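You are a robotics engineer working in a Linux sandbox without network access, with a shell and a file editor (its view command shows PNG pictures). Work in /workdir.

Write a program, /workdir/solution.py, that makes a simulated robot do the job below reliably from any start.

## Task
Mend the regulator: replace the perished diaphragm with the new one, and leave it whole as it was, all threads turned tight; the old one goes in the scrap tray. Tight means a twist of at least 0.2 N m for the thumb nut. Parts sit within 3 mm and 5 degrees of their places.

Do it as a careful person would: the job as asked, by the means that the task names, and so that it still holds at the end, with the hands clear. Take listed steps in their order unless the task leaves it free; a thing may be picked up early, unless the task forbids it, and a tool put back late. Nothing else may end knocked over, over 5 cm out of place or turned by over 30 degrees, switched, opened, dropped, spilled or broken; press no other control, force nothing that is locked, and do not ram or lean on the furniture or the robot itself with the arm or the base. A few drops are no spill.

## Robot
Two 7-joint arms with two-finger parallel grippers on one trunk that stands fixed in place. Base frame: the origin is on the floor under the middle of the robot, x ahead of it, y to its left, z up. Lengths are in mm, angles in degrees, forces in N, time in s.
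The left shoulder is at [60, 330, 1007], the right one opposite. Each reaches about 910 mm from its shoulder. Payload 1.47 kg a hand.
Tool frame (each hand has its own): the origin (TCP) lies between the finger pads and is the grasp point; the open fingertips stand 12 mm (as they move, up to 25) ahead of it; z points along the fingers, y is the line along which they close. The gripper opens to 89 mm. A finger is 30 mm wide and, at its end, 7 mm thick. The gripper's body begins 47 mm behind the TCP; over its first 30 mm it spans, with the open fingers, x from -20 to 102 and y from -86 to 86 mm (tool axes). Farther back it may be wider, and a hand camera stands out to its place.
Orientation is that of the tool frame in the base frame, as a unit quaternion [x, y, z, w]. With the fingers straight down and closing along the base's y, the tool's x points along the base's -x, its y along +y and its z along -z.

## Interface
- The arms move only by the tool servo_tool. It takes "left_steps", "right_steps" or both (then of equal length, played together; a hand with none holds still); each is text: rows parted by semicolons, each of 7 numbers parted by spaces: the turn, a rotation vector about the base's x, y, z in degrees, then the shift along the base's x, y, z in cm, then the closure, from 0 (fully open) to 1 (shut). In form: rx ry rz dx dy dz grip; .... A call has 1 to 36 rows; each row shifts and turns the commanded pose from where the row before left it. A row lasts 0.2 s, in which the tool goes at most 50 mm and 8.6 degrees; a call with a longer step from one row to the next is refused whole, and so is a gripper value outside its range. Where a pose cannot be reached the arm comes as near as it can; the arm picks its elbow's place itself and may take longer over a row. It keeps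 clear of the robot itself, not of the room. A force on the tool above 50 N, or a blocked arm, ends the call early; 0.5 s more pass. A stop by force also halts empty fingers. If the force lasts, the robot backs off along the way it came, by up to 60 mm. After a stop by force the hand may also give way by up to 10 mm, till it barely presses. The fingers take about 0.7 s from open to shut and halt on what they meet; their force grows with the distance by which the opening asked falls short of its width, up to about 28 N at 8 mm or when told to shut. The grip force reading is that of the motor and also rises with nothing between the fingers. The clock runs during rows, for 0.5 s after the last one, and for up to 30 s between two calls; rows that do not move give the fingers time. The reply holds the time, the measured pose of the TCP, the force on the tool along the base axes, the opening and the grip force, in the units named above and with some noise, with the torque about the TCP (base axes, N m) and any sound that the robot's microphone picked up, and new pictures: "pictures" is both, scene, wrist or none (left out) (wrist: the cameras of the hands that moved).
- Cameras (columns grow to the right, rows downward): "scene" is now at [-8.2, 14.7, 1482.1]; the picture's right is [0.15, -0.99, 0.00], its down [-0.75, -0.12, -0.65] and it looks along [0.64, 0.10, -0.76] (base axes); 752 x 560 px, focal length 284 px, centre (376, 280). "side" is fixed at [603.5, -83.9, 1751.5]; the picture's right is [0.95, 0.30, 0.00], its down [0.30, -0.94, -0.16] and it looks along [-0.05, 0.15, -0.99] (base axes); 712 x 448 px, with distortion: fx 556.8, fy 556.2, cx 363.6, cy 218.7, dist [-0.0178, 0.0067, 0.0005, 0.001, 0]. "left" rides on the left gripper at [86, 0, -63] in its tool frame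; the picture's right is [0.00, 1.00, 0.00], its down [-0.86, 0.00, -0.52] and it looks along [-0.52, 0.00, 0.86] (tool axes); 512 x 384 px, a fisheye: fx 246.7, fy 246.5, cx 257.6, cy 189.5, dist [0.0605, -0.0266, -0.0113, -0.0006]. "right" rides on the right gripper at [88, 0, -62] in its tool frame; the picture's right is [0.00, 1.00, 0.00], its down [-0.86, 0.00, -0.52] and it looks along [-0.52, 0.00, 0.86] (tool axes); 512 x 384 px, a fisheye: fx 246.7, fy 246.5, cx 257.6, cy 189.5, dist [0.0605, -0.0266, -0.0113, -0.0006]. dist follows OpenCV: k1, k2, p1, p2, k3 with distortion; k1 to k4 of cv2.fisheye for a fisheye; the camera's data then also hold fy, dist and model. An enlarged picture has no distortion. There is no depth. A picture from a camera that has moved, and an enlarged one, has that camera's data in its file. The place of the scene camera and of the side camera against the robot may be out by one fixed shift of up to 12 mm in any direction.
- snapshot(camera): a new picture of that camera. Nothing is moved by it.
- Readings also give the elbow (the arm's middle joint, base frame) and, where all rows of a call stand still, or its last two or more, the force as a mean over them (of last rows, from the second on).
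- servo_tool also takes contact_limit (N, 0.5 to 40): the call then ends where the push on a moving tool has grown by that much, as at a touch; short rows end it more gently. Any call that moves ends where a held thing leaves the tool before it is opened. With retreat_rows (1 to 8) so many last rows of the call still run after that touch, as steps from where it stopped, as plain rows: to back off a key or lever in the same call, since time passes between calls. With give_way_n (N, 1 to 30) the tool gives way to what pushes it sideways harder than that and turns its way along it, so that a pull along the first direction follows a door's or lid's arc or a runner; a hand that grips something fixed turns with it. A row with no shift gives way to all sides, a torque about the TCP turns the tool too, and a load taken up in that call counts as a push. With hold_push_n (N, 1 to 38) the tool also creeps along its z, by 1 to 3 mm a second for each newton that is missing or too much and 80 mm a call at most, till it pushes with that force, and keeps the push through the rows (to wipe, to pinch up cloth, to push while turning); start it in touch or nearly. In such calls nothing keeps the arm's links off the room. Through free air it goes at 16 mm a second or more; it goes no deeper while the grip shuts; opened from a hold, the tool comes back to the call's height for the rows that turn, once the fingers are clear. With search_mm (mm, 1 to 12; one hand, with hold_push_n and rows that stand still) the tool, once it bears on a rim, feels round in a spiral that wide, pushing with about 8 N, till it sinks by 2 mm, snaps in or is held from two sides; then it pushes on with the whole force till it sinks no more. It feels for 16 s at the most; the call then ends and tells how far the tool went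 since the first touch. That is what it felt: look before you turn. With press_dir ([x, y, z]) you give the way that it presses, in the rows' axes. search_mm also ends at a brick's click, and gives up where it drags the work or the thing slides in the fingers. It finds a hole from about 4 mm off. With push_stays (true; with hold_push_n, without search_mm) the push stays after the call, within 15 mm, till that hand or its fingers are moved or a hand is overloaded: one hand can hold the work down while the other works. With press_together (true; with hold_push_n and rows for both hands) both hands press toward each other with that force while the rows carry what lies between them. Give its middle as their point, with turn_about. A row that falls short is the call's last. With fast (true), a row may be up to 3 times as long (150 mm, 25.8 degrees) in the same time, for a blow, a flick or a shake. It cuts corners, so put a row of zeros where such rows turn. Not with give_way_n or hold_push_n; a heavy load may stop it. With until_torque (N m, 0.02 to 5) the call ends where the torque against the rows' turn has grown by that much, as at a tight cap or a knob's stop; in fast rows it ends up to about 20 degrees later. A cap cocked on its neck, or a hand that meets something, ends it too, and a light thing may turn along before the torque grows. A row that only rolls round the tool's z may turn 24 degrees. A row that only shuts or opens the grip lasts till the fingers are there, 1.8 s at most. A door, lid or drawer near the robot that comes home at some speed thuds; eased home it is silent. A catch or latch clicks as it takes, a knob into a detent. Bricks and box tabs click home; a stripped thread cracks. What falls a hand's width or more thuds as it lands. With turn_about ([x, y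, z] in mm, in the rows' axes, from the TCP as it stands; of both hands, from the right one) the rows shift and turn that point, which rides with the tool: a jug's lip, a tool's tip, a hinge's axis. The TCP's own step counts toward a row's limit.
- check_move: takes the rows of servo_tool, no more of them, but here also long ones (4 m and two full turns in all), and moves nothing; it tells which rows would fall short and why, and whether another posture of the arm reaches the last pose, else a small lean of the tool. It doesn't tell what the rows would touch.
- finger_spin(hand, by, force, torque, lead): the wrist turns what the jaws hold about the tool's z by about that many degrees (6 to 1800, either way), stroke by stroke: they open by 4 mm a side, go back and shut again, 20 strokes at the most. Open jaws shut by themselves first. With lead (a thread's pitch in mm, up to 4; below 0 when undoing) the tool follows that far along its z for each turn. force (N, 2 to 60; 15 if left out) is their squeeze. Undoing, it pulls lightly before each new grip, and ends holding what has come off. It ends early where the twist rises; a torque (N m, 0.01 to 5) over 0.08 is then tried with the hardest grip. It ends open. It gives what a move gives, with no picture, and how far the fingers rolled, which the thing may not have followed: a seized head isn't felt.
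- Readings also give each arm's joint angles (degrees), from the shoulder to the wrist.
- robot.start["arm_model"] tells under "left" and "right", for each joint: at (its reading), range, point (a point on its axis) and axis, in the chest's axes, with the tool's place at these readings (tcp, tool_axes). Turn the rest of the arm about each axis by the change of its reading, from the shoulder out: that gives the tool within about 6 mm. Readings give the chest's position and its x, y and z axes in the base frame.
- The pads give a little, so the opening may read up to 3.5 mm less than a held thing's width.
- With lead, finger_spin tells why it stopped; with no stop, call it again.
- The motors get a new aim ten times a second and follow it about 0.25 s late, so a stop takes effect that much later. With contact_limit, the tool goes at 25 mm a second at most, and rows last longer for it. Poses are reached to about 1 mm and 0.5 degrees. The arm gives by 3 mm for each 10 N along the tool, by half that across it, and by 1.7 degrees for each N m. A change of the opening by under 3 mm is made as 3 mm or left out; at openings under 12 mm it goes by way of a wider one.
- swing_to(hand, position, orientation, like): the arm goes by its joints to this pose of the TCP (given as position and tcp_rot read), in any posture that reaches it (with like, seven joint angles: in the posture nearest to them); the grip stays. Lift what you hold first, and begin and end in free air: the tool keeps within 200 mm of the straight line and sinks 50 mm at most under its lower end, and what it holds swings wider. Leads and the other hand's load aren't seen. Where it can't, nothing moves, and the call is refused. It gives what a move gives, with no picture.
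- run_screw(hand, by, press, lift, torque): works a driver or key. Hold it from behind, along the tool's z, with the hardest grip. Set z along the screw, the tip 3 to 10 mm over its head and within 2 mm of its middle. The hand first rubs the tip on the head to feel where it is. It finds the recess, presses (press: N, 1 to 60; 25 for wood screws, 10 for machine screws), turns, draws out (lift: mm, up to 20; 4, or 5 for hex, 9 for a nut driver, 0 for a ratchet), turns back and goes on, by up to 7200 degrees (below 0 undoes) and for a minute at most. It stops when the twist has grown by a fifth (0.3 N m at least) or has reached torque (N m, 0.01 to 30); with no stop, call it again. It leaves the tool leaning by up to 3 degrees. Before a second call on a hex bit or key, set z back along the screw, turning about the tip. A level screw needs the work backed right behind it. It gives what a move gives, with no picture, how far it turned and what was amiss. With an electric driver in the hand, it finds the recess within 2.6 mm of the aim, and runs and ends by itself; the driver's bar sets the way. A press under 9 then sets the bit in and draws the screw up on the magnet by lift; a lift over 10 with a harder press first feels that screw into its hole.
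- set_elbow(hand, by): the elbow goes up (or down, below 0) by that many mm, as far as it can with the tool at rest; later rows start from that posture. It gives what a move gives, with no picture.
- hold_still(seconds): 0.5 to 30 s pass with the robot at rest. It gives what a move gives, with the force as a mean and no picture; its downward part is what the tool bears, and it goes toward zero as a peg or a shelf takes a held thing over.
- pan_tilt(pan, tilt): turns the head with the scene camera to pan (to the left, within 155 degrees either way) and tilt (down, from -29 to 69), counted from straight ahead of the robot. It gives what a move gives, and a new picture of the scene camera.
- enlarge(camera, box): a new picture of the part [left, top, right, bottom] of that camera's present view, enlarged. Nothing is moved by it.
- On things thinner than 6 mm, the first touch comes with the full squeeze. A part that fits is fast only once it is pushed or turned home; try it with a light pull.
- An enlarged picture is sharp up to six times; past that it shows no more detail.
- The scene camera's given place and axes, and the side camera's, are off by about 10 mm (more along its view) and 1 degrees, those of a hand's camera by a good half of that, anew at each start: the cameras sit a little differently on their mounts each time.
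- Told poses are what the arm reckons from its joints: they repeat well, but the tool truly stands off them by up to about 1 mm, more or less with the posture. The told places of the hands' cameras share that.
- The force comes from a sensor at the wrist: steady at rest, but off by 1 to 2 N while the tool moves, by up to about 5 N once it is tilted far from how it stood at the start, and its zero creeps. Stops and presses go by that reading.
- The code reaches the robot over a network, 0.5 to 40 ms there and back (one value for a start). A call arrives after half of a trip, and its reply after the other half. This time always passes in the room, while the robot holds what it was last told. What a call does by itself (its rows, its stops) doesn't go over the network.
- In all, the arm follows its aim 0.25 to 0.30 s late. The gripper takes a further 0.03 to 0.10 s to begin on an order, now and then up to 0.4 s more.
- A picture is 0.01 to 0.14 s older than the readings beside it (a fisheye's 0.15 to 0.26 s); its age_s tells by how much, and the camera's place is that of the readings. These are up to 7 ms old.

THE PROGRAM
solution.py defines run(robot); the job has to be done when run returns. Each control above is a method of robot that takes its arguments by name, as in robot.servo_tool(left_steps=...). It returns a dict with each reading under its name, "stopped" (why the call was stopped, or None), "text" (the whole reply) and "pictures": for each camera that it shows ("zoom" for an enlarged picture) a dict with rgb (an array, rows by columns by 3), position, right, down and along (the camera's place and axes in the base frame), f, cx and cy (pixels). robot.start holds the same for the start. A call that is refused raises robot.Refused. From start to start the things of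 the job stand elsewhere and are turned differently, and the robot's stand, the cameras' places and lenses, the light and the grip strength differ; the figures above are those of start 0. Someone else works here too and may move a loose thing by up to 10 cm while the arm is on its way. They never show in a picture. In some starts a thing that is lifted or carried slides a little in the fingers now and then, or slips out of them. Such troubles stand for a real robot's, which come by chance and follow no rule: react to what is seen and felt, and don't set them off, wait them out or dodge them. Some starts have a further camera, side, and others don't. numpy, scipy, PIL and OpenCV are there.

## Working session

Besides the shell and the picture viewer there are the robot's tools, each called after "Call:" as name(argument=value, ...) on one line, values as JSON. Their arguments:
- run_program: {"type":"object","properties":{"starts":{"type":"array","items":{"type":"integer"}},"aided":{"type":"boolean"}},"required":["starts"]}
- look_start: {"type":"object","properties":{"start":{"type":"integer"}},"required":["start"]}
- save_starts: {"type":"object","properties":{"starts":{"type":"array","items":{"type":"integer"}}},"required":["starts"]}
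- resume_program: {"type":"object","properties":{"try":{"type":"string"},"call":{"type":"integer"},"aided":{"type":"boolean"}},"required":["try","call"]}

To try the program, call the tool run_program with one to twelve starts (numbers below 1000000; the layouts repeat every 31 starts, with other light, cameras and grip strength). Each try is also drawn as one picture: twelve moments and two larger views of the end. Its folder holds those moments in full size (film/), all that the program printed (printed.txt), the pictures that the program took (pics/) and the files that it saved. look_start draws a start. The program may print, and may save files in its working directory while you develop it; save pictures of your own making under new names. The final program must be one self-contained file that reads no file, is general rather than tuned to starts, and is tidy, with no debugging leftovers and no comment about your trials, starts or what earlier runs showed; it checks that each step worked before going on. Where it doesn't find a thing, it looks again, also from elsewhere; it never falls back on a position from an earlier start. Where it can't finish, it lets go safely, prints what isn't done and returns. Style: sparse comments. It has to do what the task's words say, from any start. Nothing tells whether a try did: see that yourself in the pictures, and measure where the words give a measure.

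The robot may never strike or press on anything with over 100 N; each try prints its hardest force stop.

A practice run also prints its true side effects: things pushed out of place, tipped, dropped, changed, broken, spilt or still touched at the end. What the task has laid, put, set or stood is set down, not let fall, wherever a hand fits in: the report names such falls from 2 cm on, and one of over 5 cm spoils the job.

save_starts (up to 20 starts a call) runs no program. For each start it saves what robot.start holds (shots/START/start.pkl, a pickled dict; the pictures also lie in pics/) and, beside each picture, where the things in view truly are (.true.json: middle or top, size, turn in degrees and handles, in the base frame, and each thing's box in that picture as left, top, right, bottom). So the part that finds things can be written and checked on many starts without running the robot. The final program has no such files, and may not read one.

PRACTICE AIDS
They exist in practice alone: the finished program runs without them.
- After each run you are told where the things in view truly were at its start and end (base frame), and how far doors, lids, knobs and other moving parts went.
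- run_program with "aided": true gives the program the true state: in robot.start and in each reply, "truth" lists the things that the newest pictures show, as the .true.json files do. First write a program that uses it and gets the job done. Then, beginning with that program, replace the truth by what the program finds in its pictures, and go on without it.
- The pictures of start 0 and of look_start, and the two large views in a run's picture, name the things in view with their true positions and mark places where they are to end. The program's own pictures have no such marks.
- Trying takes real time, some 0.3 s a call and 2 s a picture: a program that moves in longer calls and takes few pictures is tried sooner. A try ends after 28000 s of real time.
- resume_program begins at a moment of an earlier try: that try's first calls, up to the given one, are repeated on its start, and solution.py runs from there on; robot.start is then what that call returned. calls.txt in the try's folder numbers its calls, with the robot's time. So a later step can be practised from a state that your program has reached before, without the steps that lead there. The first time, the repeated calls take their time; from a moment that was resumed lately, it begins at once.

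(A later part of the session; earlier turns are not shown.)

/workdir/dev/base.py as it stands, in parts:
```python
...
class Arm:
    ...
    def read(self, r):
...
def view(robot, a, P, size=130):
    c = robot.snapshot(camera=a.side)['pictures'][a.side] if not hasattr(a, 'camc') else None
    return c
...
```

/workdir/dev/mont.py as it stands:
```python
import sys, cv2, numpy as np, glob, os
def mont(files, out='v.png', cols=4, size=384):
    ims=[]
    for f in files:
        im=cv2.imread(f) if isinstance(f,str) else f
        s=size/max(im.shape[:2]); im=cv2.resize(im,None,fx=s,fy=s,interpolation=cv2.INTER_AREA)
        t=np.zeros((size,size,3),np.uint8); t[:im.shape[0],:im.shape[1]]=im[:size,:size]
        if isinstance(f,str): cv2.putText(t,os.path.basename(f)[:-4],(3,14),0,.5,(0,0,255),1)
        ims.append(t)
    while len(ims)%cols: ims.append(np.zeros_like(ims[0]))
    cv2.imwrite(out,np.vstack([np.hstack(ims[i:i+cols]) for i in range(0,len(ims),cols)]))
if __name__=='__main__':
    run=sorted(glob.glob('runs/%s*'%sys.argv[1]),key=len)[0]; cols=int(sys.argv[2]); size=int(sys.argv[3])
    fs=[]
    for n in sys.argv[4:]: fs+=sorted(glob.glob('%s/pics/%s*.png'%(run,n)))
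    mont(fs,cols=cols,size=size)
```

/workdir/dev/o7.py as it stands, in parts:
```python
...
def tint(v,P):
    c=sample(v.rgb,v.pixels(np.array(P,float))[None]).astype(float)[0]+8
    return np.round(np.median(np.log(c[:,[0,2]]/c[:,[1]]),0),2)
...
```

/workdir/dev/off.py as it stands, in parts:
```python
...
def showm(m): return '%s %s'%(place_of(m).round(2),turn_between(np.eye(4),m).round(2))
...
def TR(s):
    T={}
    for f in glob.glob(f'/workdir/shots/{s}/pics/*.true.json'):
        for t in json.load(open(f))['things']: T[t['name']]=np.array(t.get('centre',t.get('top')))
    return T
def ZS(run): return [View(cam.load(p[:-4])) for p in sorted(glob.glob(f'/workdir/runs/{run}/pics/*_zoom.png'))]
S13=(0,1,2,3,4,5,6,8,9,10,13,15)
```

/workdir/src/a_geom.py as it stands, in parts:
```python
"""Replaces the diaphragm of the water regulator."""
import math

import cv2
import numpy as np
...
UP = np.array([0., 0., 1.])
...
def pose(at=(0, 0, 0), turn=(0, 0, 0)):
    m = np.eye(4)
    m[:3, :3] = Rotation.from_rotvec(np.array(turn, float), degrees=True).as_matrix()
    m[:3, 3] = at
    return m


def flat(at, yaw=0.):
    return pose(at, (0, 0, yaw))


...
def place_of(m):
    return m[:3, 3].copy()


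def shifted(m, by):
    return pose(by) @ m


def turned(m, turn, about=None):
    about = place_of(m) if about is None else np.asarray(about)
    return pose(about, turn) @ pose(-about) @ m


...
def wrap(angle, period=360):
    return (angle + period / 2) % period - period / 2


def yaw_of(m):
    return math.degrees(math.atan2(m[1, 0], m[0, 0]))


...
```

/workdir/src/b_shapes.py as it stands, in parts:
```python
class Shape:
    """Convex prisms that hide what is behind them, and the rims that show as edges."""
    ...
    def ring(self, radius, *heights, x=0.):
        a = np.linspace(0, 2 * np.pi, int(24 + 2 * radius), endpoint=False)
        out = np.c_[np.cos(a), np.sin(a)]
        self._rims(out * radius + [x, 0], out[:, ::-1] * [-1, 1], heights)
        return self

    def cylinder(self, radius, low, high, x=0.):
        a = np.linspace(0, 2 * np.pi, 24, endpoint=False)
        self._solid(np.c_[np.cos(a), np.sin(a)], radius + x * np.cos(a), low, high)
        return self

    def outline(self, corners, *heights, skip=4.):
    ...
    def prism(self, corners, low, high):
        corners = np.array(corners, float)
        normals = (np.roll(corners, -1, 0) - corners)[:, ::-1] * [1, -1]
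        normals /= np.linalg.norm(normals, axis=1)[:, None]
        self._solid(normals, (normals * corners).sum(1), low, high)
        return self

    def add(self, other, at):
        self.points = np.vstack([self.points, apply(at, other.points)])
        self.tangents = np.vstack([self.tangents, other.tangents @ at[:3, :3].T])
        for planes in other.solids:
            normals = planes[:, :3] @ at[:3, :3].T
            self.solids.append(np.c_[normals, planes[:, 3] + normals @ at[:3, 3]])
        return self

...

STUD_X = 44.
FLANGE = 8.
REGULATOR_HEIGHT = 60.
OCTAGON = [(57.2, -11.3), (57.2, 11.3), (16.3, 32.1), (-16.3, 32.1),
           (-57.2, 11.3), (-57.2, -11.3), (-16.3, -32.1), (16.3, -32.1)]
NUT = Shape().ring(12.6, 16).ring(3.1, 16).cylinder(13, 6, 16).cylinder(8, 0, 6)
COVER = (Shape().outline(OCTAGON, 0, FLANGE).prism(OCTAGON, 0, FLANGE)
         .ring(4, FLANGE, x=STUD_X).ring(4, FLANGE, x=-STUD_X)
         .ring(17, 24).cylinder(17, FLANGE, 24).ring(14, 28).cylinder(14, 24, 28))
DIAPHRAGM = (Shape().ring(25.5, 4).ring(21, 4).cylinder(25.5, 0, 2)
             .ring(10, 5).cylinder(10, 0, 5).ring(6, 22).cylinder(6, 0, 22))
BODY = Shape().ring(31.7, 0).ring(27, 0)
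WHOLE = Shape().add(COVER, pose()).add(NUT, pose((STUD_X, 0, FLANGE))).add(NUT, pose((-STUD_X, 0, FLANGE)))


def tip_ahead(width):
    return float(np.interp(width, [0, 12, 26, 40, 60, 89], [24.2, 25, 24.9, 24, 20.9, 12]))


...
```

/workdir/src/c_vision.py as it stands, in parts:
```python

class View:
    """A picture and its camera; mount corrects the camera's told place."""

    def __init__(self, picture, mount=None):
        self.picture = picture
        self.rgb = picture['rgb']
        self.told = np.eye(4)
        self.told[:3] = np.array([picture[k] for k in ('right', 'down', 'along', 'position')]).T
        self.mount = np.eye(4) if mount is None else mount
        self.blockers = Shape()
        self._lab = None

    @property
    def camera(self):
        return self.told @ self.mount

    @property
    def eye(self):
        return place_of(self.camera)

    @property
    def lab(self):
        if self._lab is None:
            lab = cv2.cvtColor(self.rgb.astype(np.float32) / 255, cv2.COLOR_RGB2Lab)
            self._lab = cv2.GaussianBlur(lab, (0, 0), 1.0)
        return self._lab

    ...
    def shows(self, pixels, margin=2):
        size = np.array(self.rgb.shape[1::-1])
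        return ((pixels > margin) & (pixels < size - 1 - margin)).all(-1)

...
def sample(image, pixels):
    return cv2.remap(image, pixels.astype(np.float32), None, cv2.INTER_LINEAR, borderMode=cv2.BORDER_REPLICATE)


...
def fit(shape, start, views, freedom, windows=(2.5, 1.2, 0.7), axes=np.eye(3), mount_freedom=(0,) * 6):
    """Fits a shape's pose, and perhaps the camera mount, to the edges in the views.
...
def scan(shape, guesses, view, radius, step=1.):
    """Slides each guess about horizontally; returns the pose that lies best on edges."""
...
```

View /workdir/v.png

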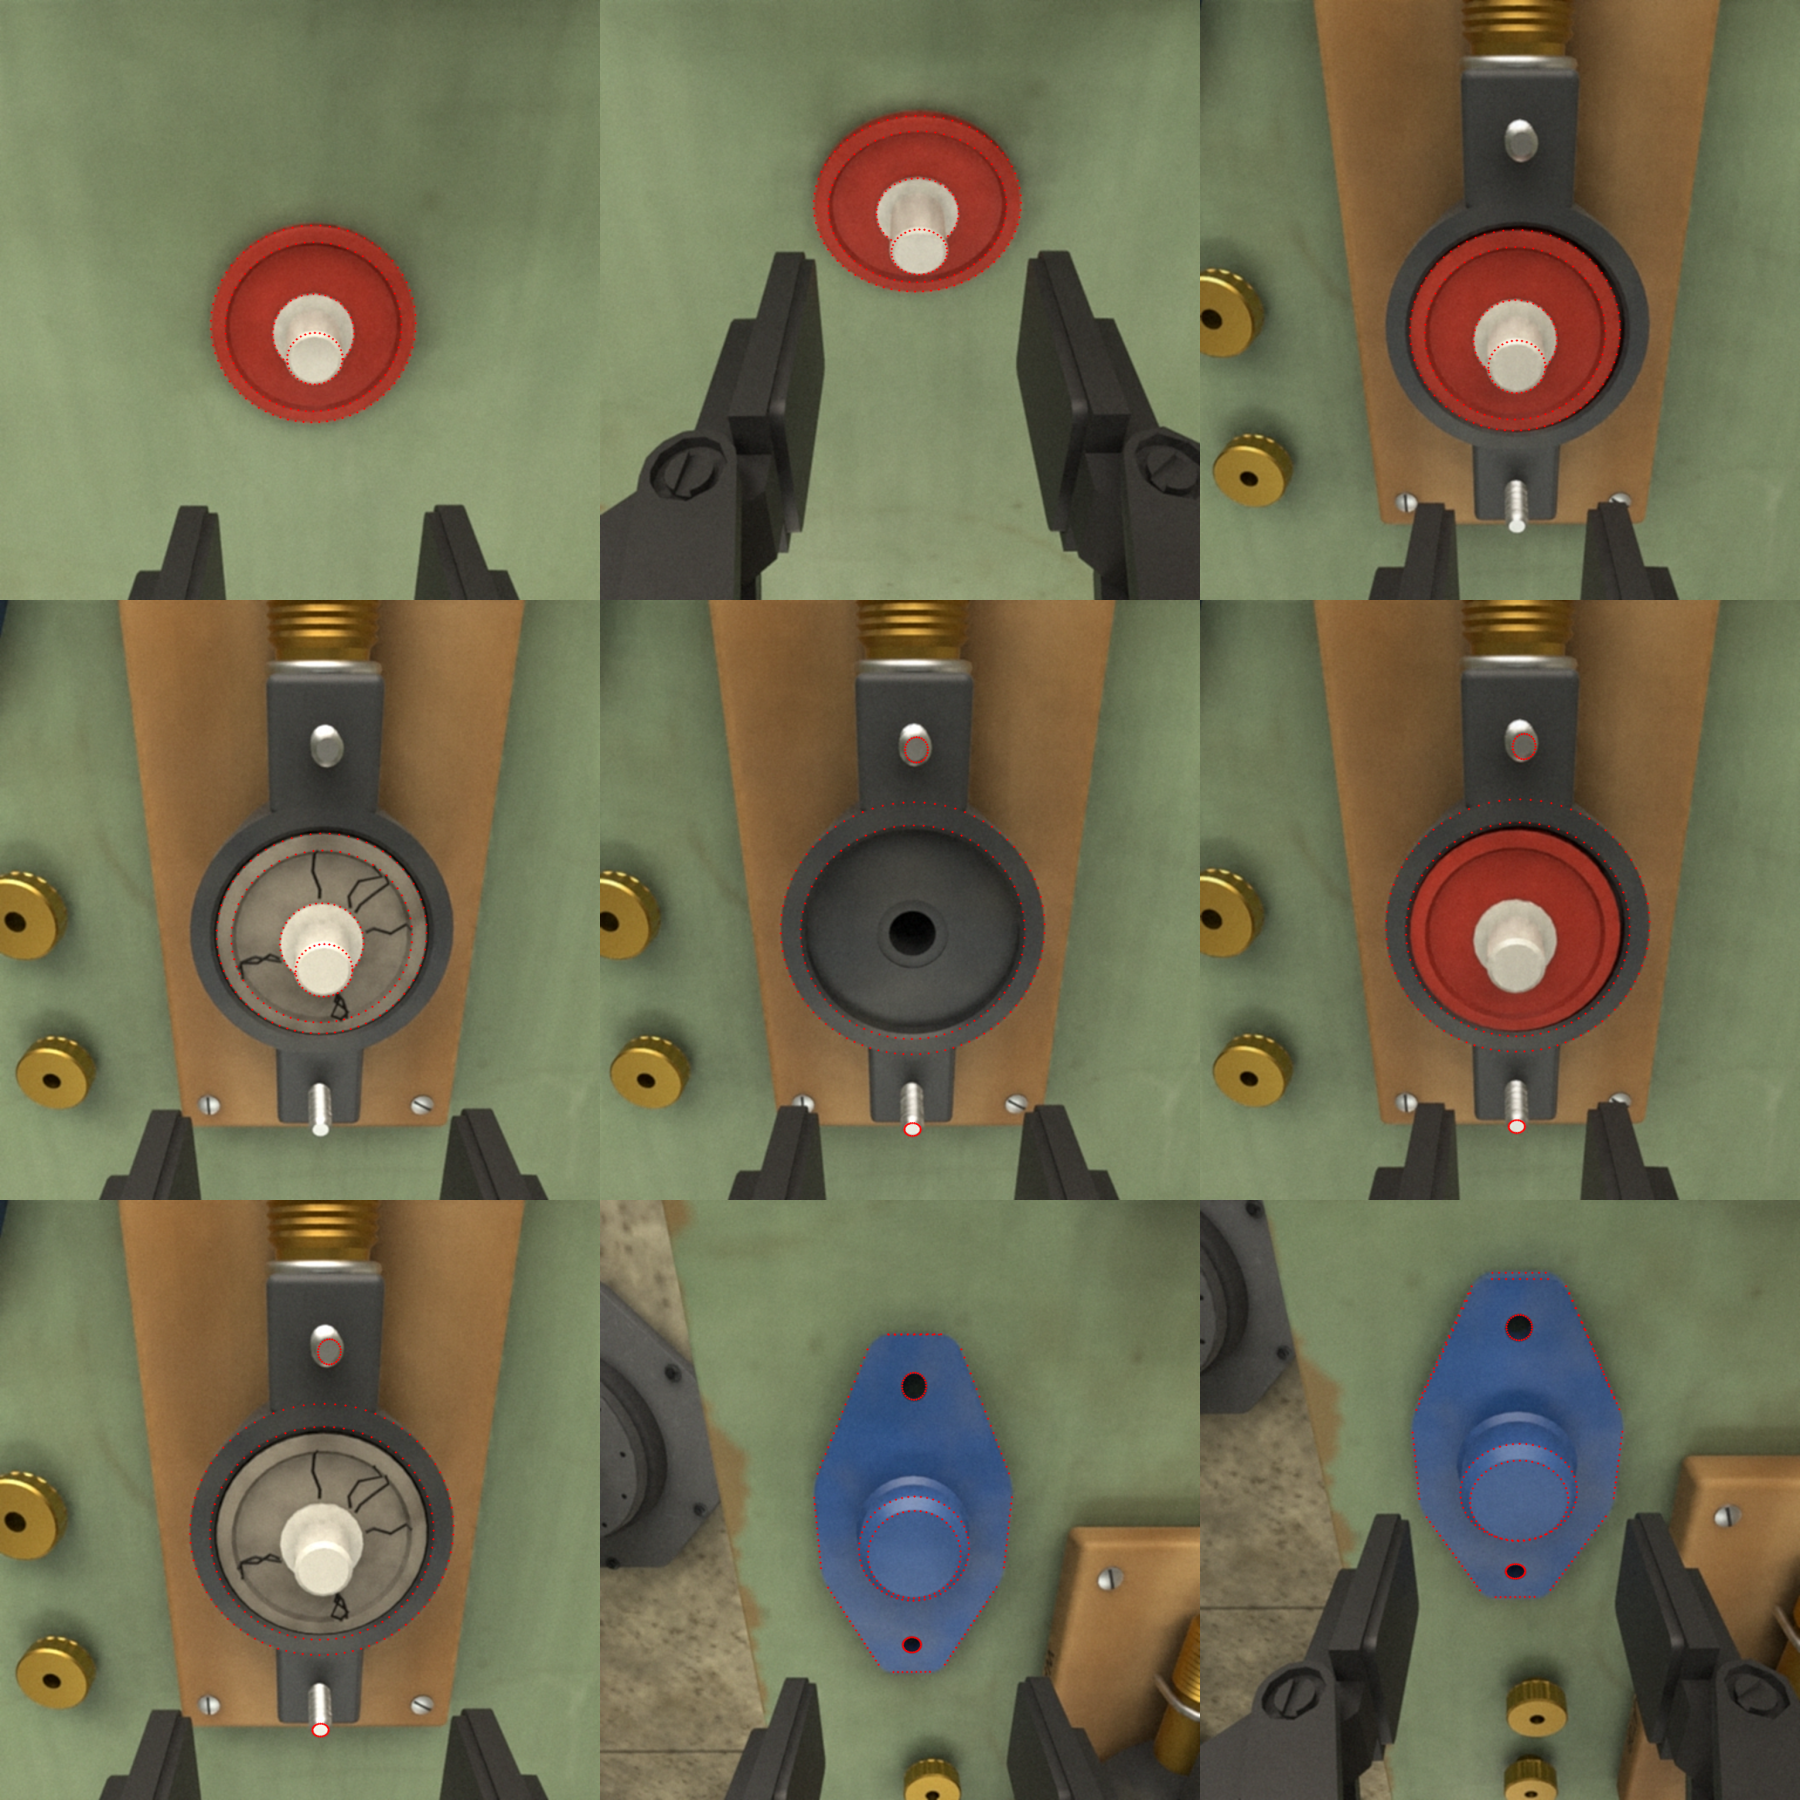

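```bash
cd /workdir && python3 - <<'E'
import re
s=open('src/b_shapes.py').read()
s=s[:s.index('STUD_X = 44.')]+'''STUD_X = 44.
FLANGE = 8.
REGULATOR_HEIGHT = 60.
OCTAGON = [(57, -11.3), (57, 11.3), (16.2, 32), (-16.2, 32), (-57, 11.3), (-57, -11.3), (-16.2, -32), (16.2, -32)]
NUT = Shape().ring(12.5, 16).ring(3.1, 16).cylinder(13, 6, 16).cylinder(8, 0, 6)
COVER = (Shape().outline(OCTAGON, 0, FLANGE).prism(OCTAGON, 0, FLANGE)
         .ring(3.5, FLANGE, x=STUD_X).ring(3.5, FLANGE, x=-STUD_X)
         .ring(17, 24).cylinder(17, FLANGE, 24).ring(14, 28).cylinder(14, 24, 28))
DIAPHRAGM = (Shape().ring(25.5, 4.5).ring(22, 5).cylinder(25.5, 0, 2)
             .ring(10.1, 6).cylinder(10, 0, 6).ring(6.2, 22).cylinder(6, 0, 22))
BODY = Shape().ring(31.9, 0).ring(27.1, 0).ring(2.1, 17.8, x=STUD_X).ring(2.1, 17.8, x=-STUD_X)
WHOLE = Shape().add(COVER, pose()).add(NUT, pose((STUD_X, 0, FLANGE))).add(NUT, pose((-STUD_X, 0, FLANGE)))


'''+s[s.index('def tip_ahead'):]
open('src/b_shapes.py','w').write(s)
s=open('src/c_vision.py').read()
s=s.replace('''class View:
''','''# Colours as log(red / green), log(blue / green), once the bench's paint is brought to its own.
TINTS = {'bench': (-0.09, -0.25), 'grey': (0.01, -0.05), 'dun': (0.09, -0.17), 'wood': (0.26, -0.42),
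         'brass': (0.21, -0.8), 'blue': (-0.33, 0.38), 'red': (0.9, -0.22)}


class View:
''')
s=s.replace('''        self._lab = None

''','''
''',1).replace('''    @property
    def lab(self):
        if self._lab is None:
            lab = cv2.cvtColor(self.rgb.astype(np.float32) / 255, cv2.COLOR_RGB2Lab)
            self._lab = cv2.GaussianBlur(lab, (0, 0), 1.0)
        return self._lab
''','''    @cached_property
    def lab(self):
        return cv2.GaussianBlur(cv2.cvtColor(self.rgb.astype(np.float32) / 255, cv2.COLOR_RGB2Lab), (0, 0), 1.0)

    @cached_property
    def tints(self):
        """For each pixel, 1 in the layer of the nearest tint."""
        level = np.log(cv2.GaussianBlur(self.rgb.astype(np.float32), (0, 0), 1.0) + 8)
        ratio = level[..., [0, 2]] - level[..., [1]]
        green = -ratio.mean(2)
        paint = (green > 0.11) & (green < 0.28) & (ratio[..., 0] < 0) & (ratio[..., 1] > -0.45)
        if paint.mean() > 0.02:
            ratio += TINTS['bench'] - np.median(ratio[paint], 0)
        nearest = np.linalg.norm(ratio[:, :, None] - list(TINTS.values()), axis=3).argmin(2)
        return {name: (nearest == i).astype(np.float32) for i, name in enumerate(TINTS)}

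    def tinted(self, points, **weights):
        pixels = self.pixels(points)
        layer = sum(weight * self.tints[name] for name, weight in weights.items())
        return sample(layer, pixels) * self.shows(pixels)
''')
s+='''

def grid(centre, half, cell):
    line = np.arange(-half, half + cell / 2, cell)
    return centre + np.stack(np.meshgrid(line, line, [0], indexing='ij'), -1)[:, :, 0]


def disc_mean(values, inner, outer):
    line = np.arange(-int(outer), int(outer) + 1)
    radius = np.hypot(line, line[:, None])
    kernel = ((radius >= inner) & (radius <= outer)).astype(np.float32)
    return cv2.filter2D(values, -1, kernel / kernel.sum(), borderType=cv2.BORDER_CONSTANT)


def sightings(view, part, centre, half):
    """Rough poses of the part, at the height of centre, by its colour; the likeliest comes first."""
    cell = part.radius / 10
    points = grid(centre + UP * part.waist, half + 2 * part.radius, cell)
    own = view.tinted(points, **part.tints)
    around = view.tinted(points, bench=1, **{k: 0.5 for k in ('wood', 'blue') if k not in part.tints})
    score = disc_mean(own, 0, 9) * disc_mean(around, 13, 18) * (1 - disc_mean(own, 13, 18))
    found = []
    while score.max() > 0.03 and len(found) < 4:
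        distance = np.linalg.norm(points - points[np.unravel_index(score.argmax(), score.shape)], axis=2)
        cells = points[(distance < 1.15 * part.radius) & (own > 0.5)]
        score[distance < 1.5 * part.radius] = 0
        if len(cells) > 5:
            x, y = np.linalg.eigh(np.cov(cells[:, :2].T))[1][:, 1]
            found.append(flat(cells.mean(0) - UP * part.waist, math.degrees(math.atan2(y, x))))
    return found


def locate(view, shape, guess, freedom, radius=7, depths=(0,), yaws=(0,)):
    ray = place_of(guess) - view.eye
    guesses = [turned(shifted(guess, ray / ray[2] * depth), UP * yaw) for depth in depths for yaw in yaws]
    return fit(shape, scan(shape, guesses, view, radius), [view], freedom)
'''
open('src/c_vision.py','w').write(s)
s=open('src/a_geom.py').read().replace('import math\n','import math\nfrom functools import cached_property\n')
open('src/a_geom.py','w').write(s)
E
cat > dev/o8.py <<'E'
exec(open('/workdir/dev/off.py').read())
from types import SimpleNamespace as P
from mont import mont
cover=P(radius=57,waist=10,tints=dict(blue=1)); new=P(radius=25.5,waist=5,tints=dict(red=1)); tray=P(radius=65,waist=18,tints=dict(grey=1,dun=1))
E=[]
for s in S13:
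    vs=ZS(f'013_start{s}'); T=TR(s); C=T['regulator cover']-[0,0,14]
    out=[]
    for p,z,t in ((cover,800,C),(new,740,T['new diaphragm']),(tray,740,T['scrap'])):
        L=sightings(vs[0],p,np.array([600,0,z]),520)
        out.append(' '.join('%d,%d'%tuple((place_of(m)-t)[:2]) for m in L if m[0,3]<900)+(' y%d'%wrap(yaw_of(L[0])+90,180) if p is cover else ''))
    print(s,' | '.join(out))
    for views in (vs[1:6],vs[6:11]):
        t0=time.time(); seen=[]
        for v in views:
            g=sightings(v,cover,C+[10,-10,0],50)[0]
            g=turned(g,UP*(wrap(yaw_of(g)+90,180)-90-yaw_of(g)))
            seen.append(locate(v,WHOLE,g,(5,5,8,0,0,3),depths=(-14,-7,0,7,14),yaws=(-8,-4,0,4,8)))
        A=np.vstack([np.c_[v.told[:3,:3],-np.eye(3)] for v in views]+[np.c_[np.eye(3),np.zeros((3,3))]*0.05]); b=np.r_[np.concatenate([-place_of(m) for m,_ in seen]),0,0,0]
        x=np.linalg.lstsq(A,b,rcond=None)[0]
        for v in views: v.mount=pose(x[:3])
        at,su=fit(WHOLE,flat(x[3:],np.median([yaw_of(m) for m,_ in seen])),views,(5,5,0,0,0,2),mount_freedom=(5,5,5,.7,.7,.7),windows=(2.5,1.2,.7))
        dz=800-at[2,3]; 
        for v in views: v.mount=v.mount@pose(v.camera[:3,:3].T@(UP*dz))
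        at,su=fit(WHOLE,shifted(at,UP*dz),views,(5,5,0,0,0,2),mount_freedom=(5,5,5,.7,.7,.7),windows=(1.2,.7))
        one=np.array([place_of(fit(WHOLE,at,[v],(3,3,3,0,0,2),windows=(1.2,.7))[0])-place_of(at) for v in views])
        E.append(np.r_[(place_of(at)-C)[:2],yaw_of(at)+90])
        print('   ',np.round([k for _,k in seen],2),'dz %.1f'%dz,'err',E[-1].round(2),'sup %.2f'%su,showm(views[0].mount),'max',np.abs(one).max(0).round(2),'%.1fs'%(time.time()-t0))
print(np.mean(E,0),np.std(E,0))
E
python3 dev/o8.py
```

```text
0 -4,4 171,124 -13,36 y-7 | -6,3 10,15 -4,-14 -5,19 | 9,12 182,-637 167,-156 195,-337
    [0.76 0.77 0.67 0.76 0.8 ] dz 12.7 err [-0.45 -0.57  0.26] sup 0.70 [-2.83  9.94 -9.36] [ 0.11  0.1  -0.03] max [0.29 0.49 1.25] 1.8s
    [0.8  0.7  0.36 0.81 0.76] dz -11.1 err [-0.68 -1.36 -0.03] sup 0.71 [-2.64  4.3  12.93] [ 0.13 -0.06 -0.31] max [0.18 0.15 0.48] 1.6s
1 -27,1 84,84 y-3 | -18,1 -10,-15 -7,16 -24,15 | -37,-4 -38,259 170,-626 -259,-530
    [0.79 0.8  0.32 0.82 0.8 ] dz -1.1 err [-0.77 -0.02  0.27] sup 0.76 [-7.01  0.68  1.97] [-0.03  0.14  0.66] max [0.24 0.51 1.36] 1.5s
    [0.73 0.73 0.29 0.8  0.39] dz -7.0 err [-0.42 -1.35 -0.04] sup 0.72 [ 8.28 -3.32  5.4 ] [-0.74 -0.19  0.28] max [0.08 0.2  0.83] 1.5s
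2 1,2 152,163 25,0 y7 | 22,11 | 10,16 150,-120 193,-642 49,-768
    [0.77 0.38 0.3  0.79 0.81] dz 13.9 err [-0.14  0.31 -0.1 ] sup 0.77 [-8.71  2.74 -9.21] [-0.32 -0.13 -0.02] max [0.13 0.25 0.3 ] 1.7s
    [0.78 0.75 0.3  0.81 0.72] dz 0.6 err [ 0.37 -0.33 -0.08] sup 0.69 [-1.18 -1.52 -4.35] [ 0.23 -0.68  0.38] max [0.19 0.29 1.64] 1.5s
3 20,5 170,122 29,28 y-3 | 24,3 17,17 37,18 11,2 | 29,11 220,-635 67,318 223,-339
    [0.74 0.67 0.31 0.78 0.77] dz -0.4 err [ 0.62 -0.25  0.02] sup 0.72 [-1.23 -1.62 -0.69] [ 0.05 -0.37 -0.33] max [0.23 0.15 0.47] 1.6s
    [0.76 0.4  0.64 0.78 0.83] dz -2.4 err [ 1.97 -0.25 -0.13] sup 0.73 [-3.13 -3.98  0.31] [-0.86 -0.38 -1.6 ] max [0.25 0.43 0.34] 1.7s
4 -14,5 136,140 y-6 | -22,12 -21,-5 -34,9 -19,27 | 4,7 158,-618 136,-143 182,-333
    [0.79 0.72 0.37 0.79 0.8 ] dz 3.4 err [0.59 0.82 0.34] sup 0.72 [ 4.47  3.29 -1.66] [ 0.77  0.32 -0.19] max [0.34 0.21 1.15] 1.6s
    [0.83 0.77 0.72 0.82 0.83] dz 1.7 err [ 0.87 -1.18 -0.18] sup 0.74 [-8.05  0.17 -3.4 ] [ 0.32 -0.28  0.1 ] max [0.29 0.6  1.36] 1.7s
5 -14,-4 154,101 y5 | -7,-5 -6,-24 9,5 -19,-15 | -18,-2 51,-819 188,-642 131,134
    [0.77 0.78 0.69 0.76 0.83] dz 1.8 err [-0.43  0.57 -0.09] sup 0.77 [-1.75 -0.8  -2.31] [-0.3  -0.12  0.15] max [0.2  0.18 0.43] 1.6s
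    [0.77 0.76 0.68 0.78 0.81] dz -0.4 err [ 0.6   0.37 -0.14] sup 0.66 [-4.1   0.22 -1.35] [ 0.42 -0.02 -0.08] max [0.55 0.48 1.82] 1.8s
6 24,-1 181,98 y-6 | 23,0 34,16 34,-15 16,14 | 35,6 214,-648 94,320 -224,-507
    [0.79 0.69 0.66 0.81 0.72] dz -5.4 err [ 0.71 -1.13  0.22] sup 0.68 [-2.06  0.74  9.42] [-0.83  0.39 -0.13] max [0.44 0.57 0.83] 1.6s
    [0.73 0.78 0.27 0.73 0.83] dz -8.2 err [ 0.81  0.04 -0.11] sup 0.72 [-0.35 -3.02  5.32] [ 0.11 -0.6  -0.06] max [0.28 0.36 1.36] 1.6s
8 8,0 154,120 17,23 y-4 | 12,1 15,-16 28,13 0,-7 | 5,1 201,-630 204,-337 150,-147
    [0.77 0.44 0.34 0.78 0.83] dz 0.6 err [-0.91  0.24 -0.22] sup 0.77 [ 2.99 -3.36 -2.15] [-0.17 -0.05 -0.4 ] max [0.13 0.23 0.39] 1.8s
    [0.79 0.71 0.63 0.77 0.79] dz -3.5 err [-0.35  0.41  0.19] sup 0.71 [-5.03 -0.04  2.74] [0.44 0.24 0.18] max [0.19 0.18 0.89] 1.9s
9 9,4 146,104 y1 | 10,1 12,-17 -3,0 27,12 | 18,9 41,248 64,-762 204,-636
    [0.8  0.79 0.34 0.79 0.85] dz 7.6 err [ 0.18  0.78 -0.04] sup 0.77 [-4.42  0.16 -6.09] [ 0.45 -0.02 -0.42] max [0.13 0.25 0.55] 1.6s
    [0.8  0.7  0.64 0.8  0.72] dz 13.1 err [ 0.13 -0.36 -0.37] sup 0.72 [  0.97   4.24 -14.01] [-0.1  -0.11  0.78] max [0.3  0.33 0.59] 1.7s
10 -10,12 146,134 -6,36 y-1 | -4,7 7,26 -20,2 -3,-6 | -2,20 181,-623 146,-145 -247,-470
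    [0.81 0.42 0.22 0.77 0.83] dz -4.5 err [ 0.13 -0.47 -0.65] sup 0.75 [ 3.3  -1.98  3.4 ] [-0.52 -0.38  0.71] max [0.15 0.48 0.2 ] 1.6s
    [0.84 0.73 0.67 0.81 0.78] dz -6.1 err [ 0.48  0.56 -0.1 ] sup 0.74 [4.13 3.24 8.66] [ 0.35 -0.33 -0.15] max [0.22 0.28 0.6 ] 1.6s
13 10,2 178,118 0,36 y1 | 7,2 23,12 8,-16 7,17 | 29,12 57,-814 194,-633 176,-159
    [0.77 0.8  0.7  0.76 0.82] dz 4.1 err [-0.38 -1.06 -0.16] sup 0.77 [-0.03  0.54 -4.66] [ 0.05 -0.2   0.32] max [0.14 0.08 0.32] 1.5s
    [0.81 0.73 0.29 0.73 0.47] dz -9.3 err [ 0.26  0.45 -0.08] sup 0.69 [ 2.07 -0.3   6.27] [ 0.11 -0.25 -0.2 ] max [0.29 0.92 1.59] 1.4s
15 10,1 182,121 y5 | 20,0 21,-20 36,9 21,14 | 16,4 89,-813 177,-150 214,-632
    [0.77 0.8  0.32 0.77 0.83] dz 5.5 err [-0.58  0.39  0.03] sup 0.78 [-5.01 -1.38 -2.42] [-0.01  0.51  0.58] max [0.18 0.15 0.5 ] 1.4s
    [0.78 0.76 0.32 0.8  0.79] dz 4.5 err [ 0.21  0.17 -0.24] sup 0.75 [-3.44 -1.26 -6.87] [0.02 0.69 0.17] max [0.08 0.14 0.52] 1.4s
[ 0.11692981 -0.13458342 -0.0597042 ] [0.65105529 0.66757006 0.21098141]
```

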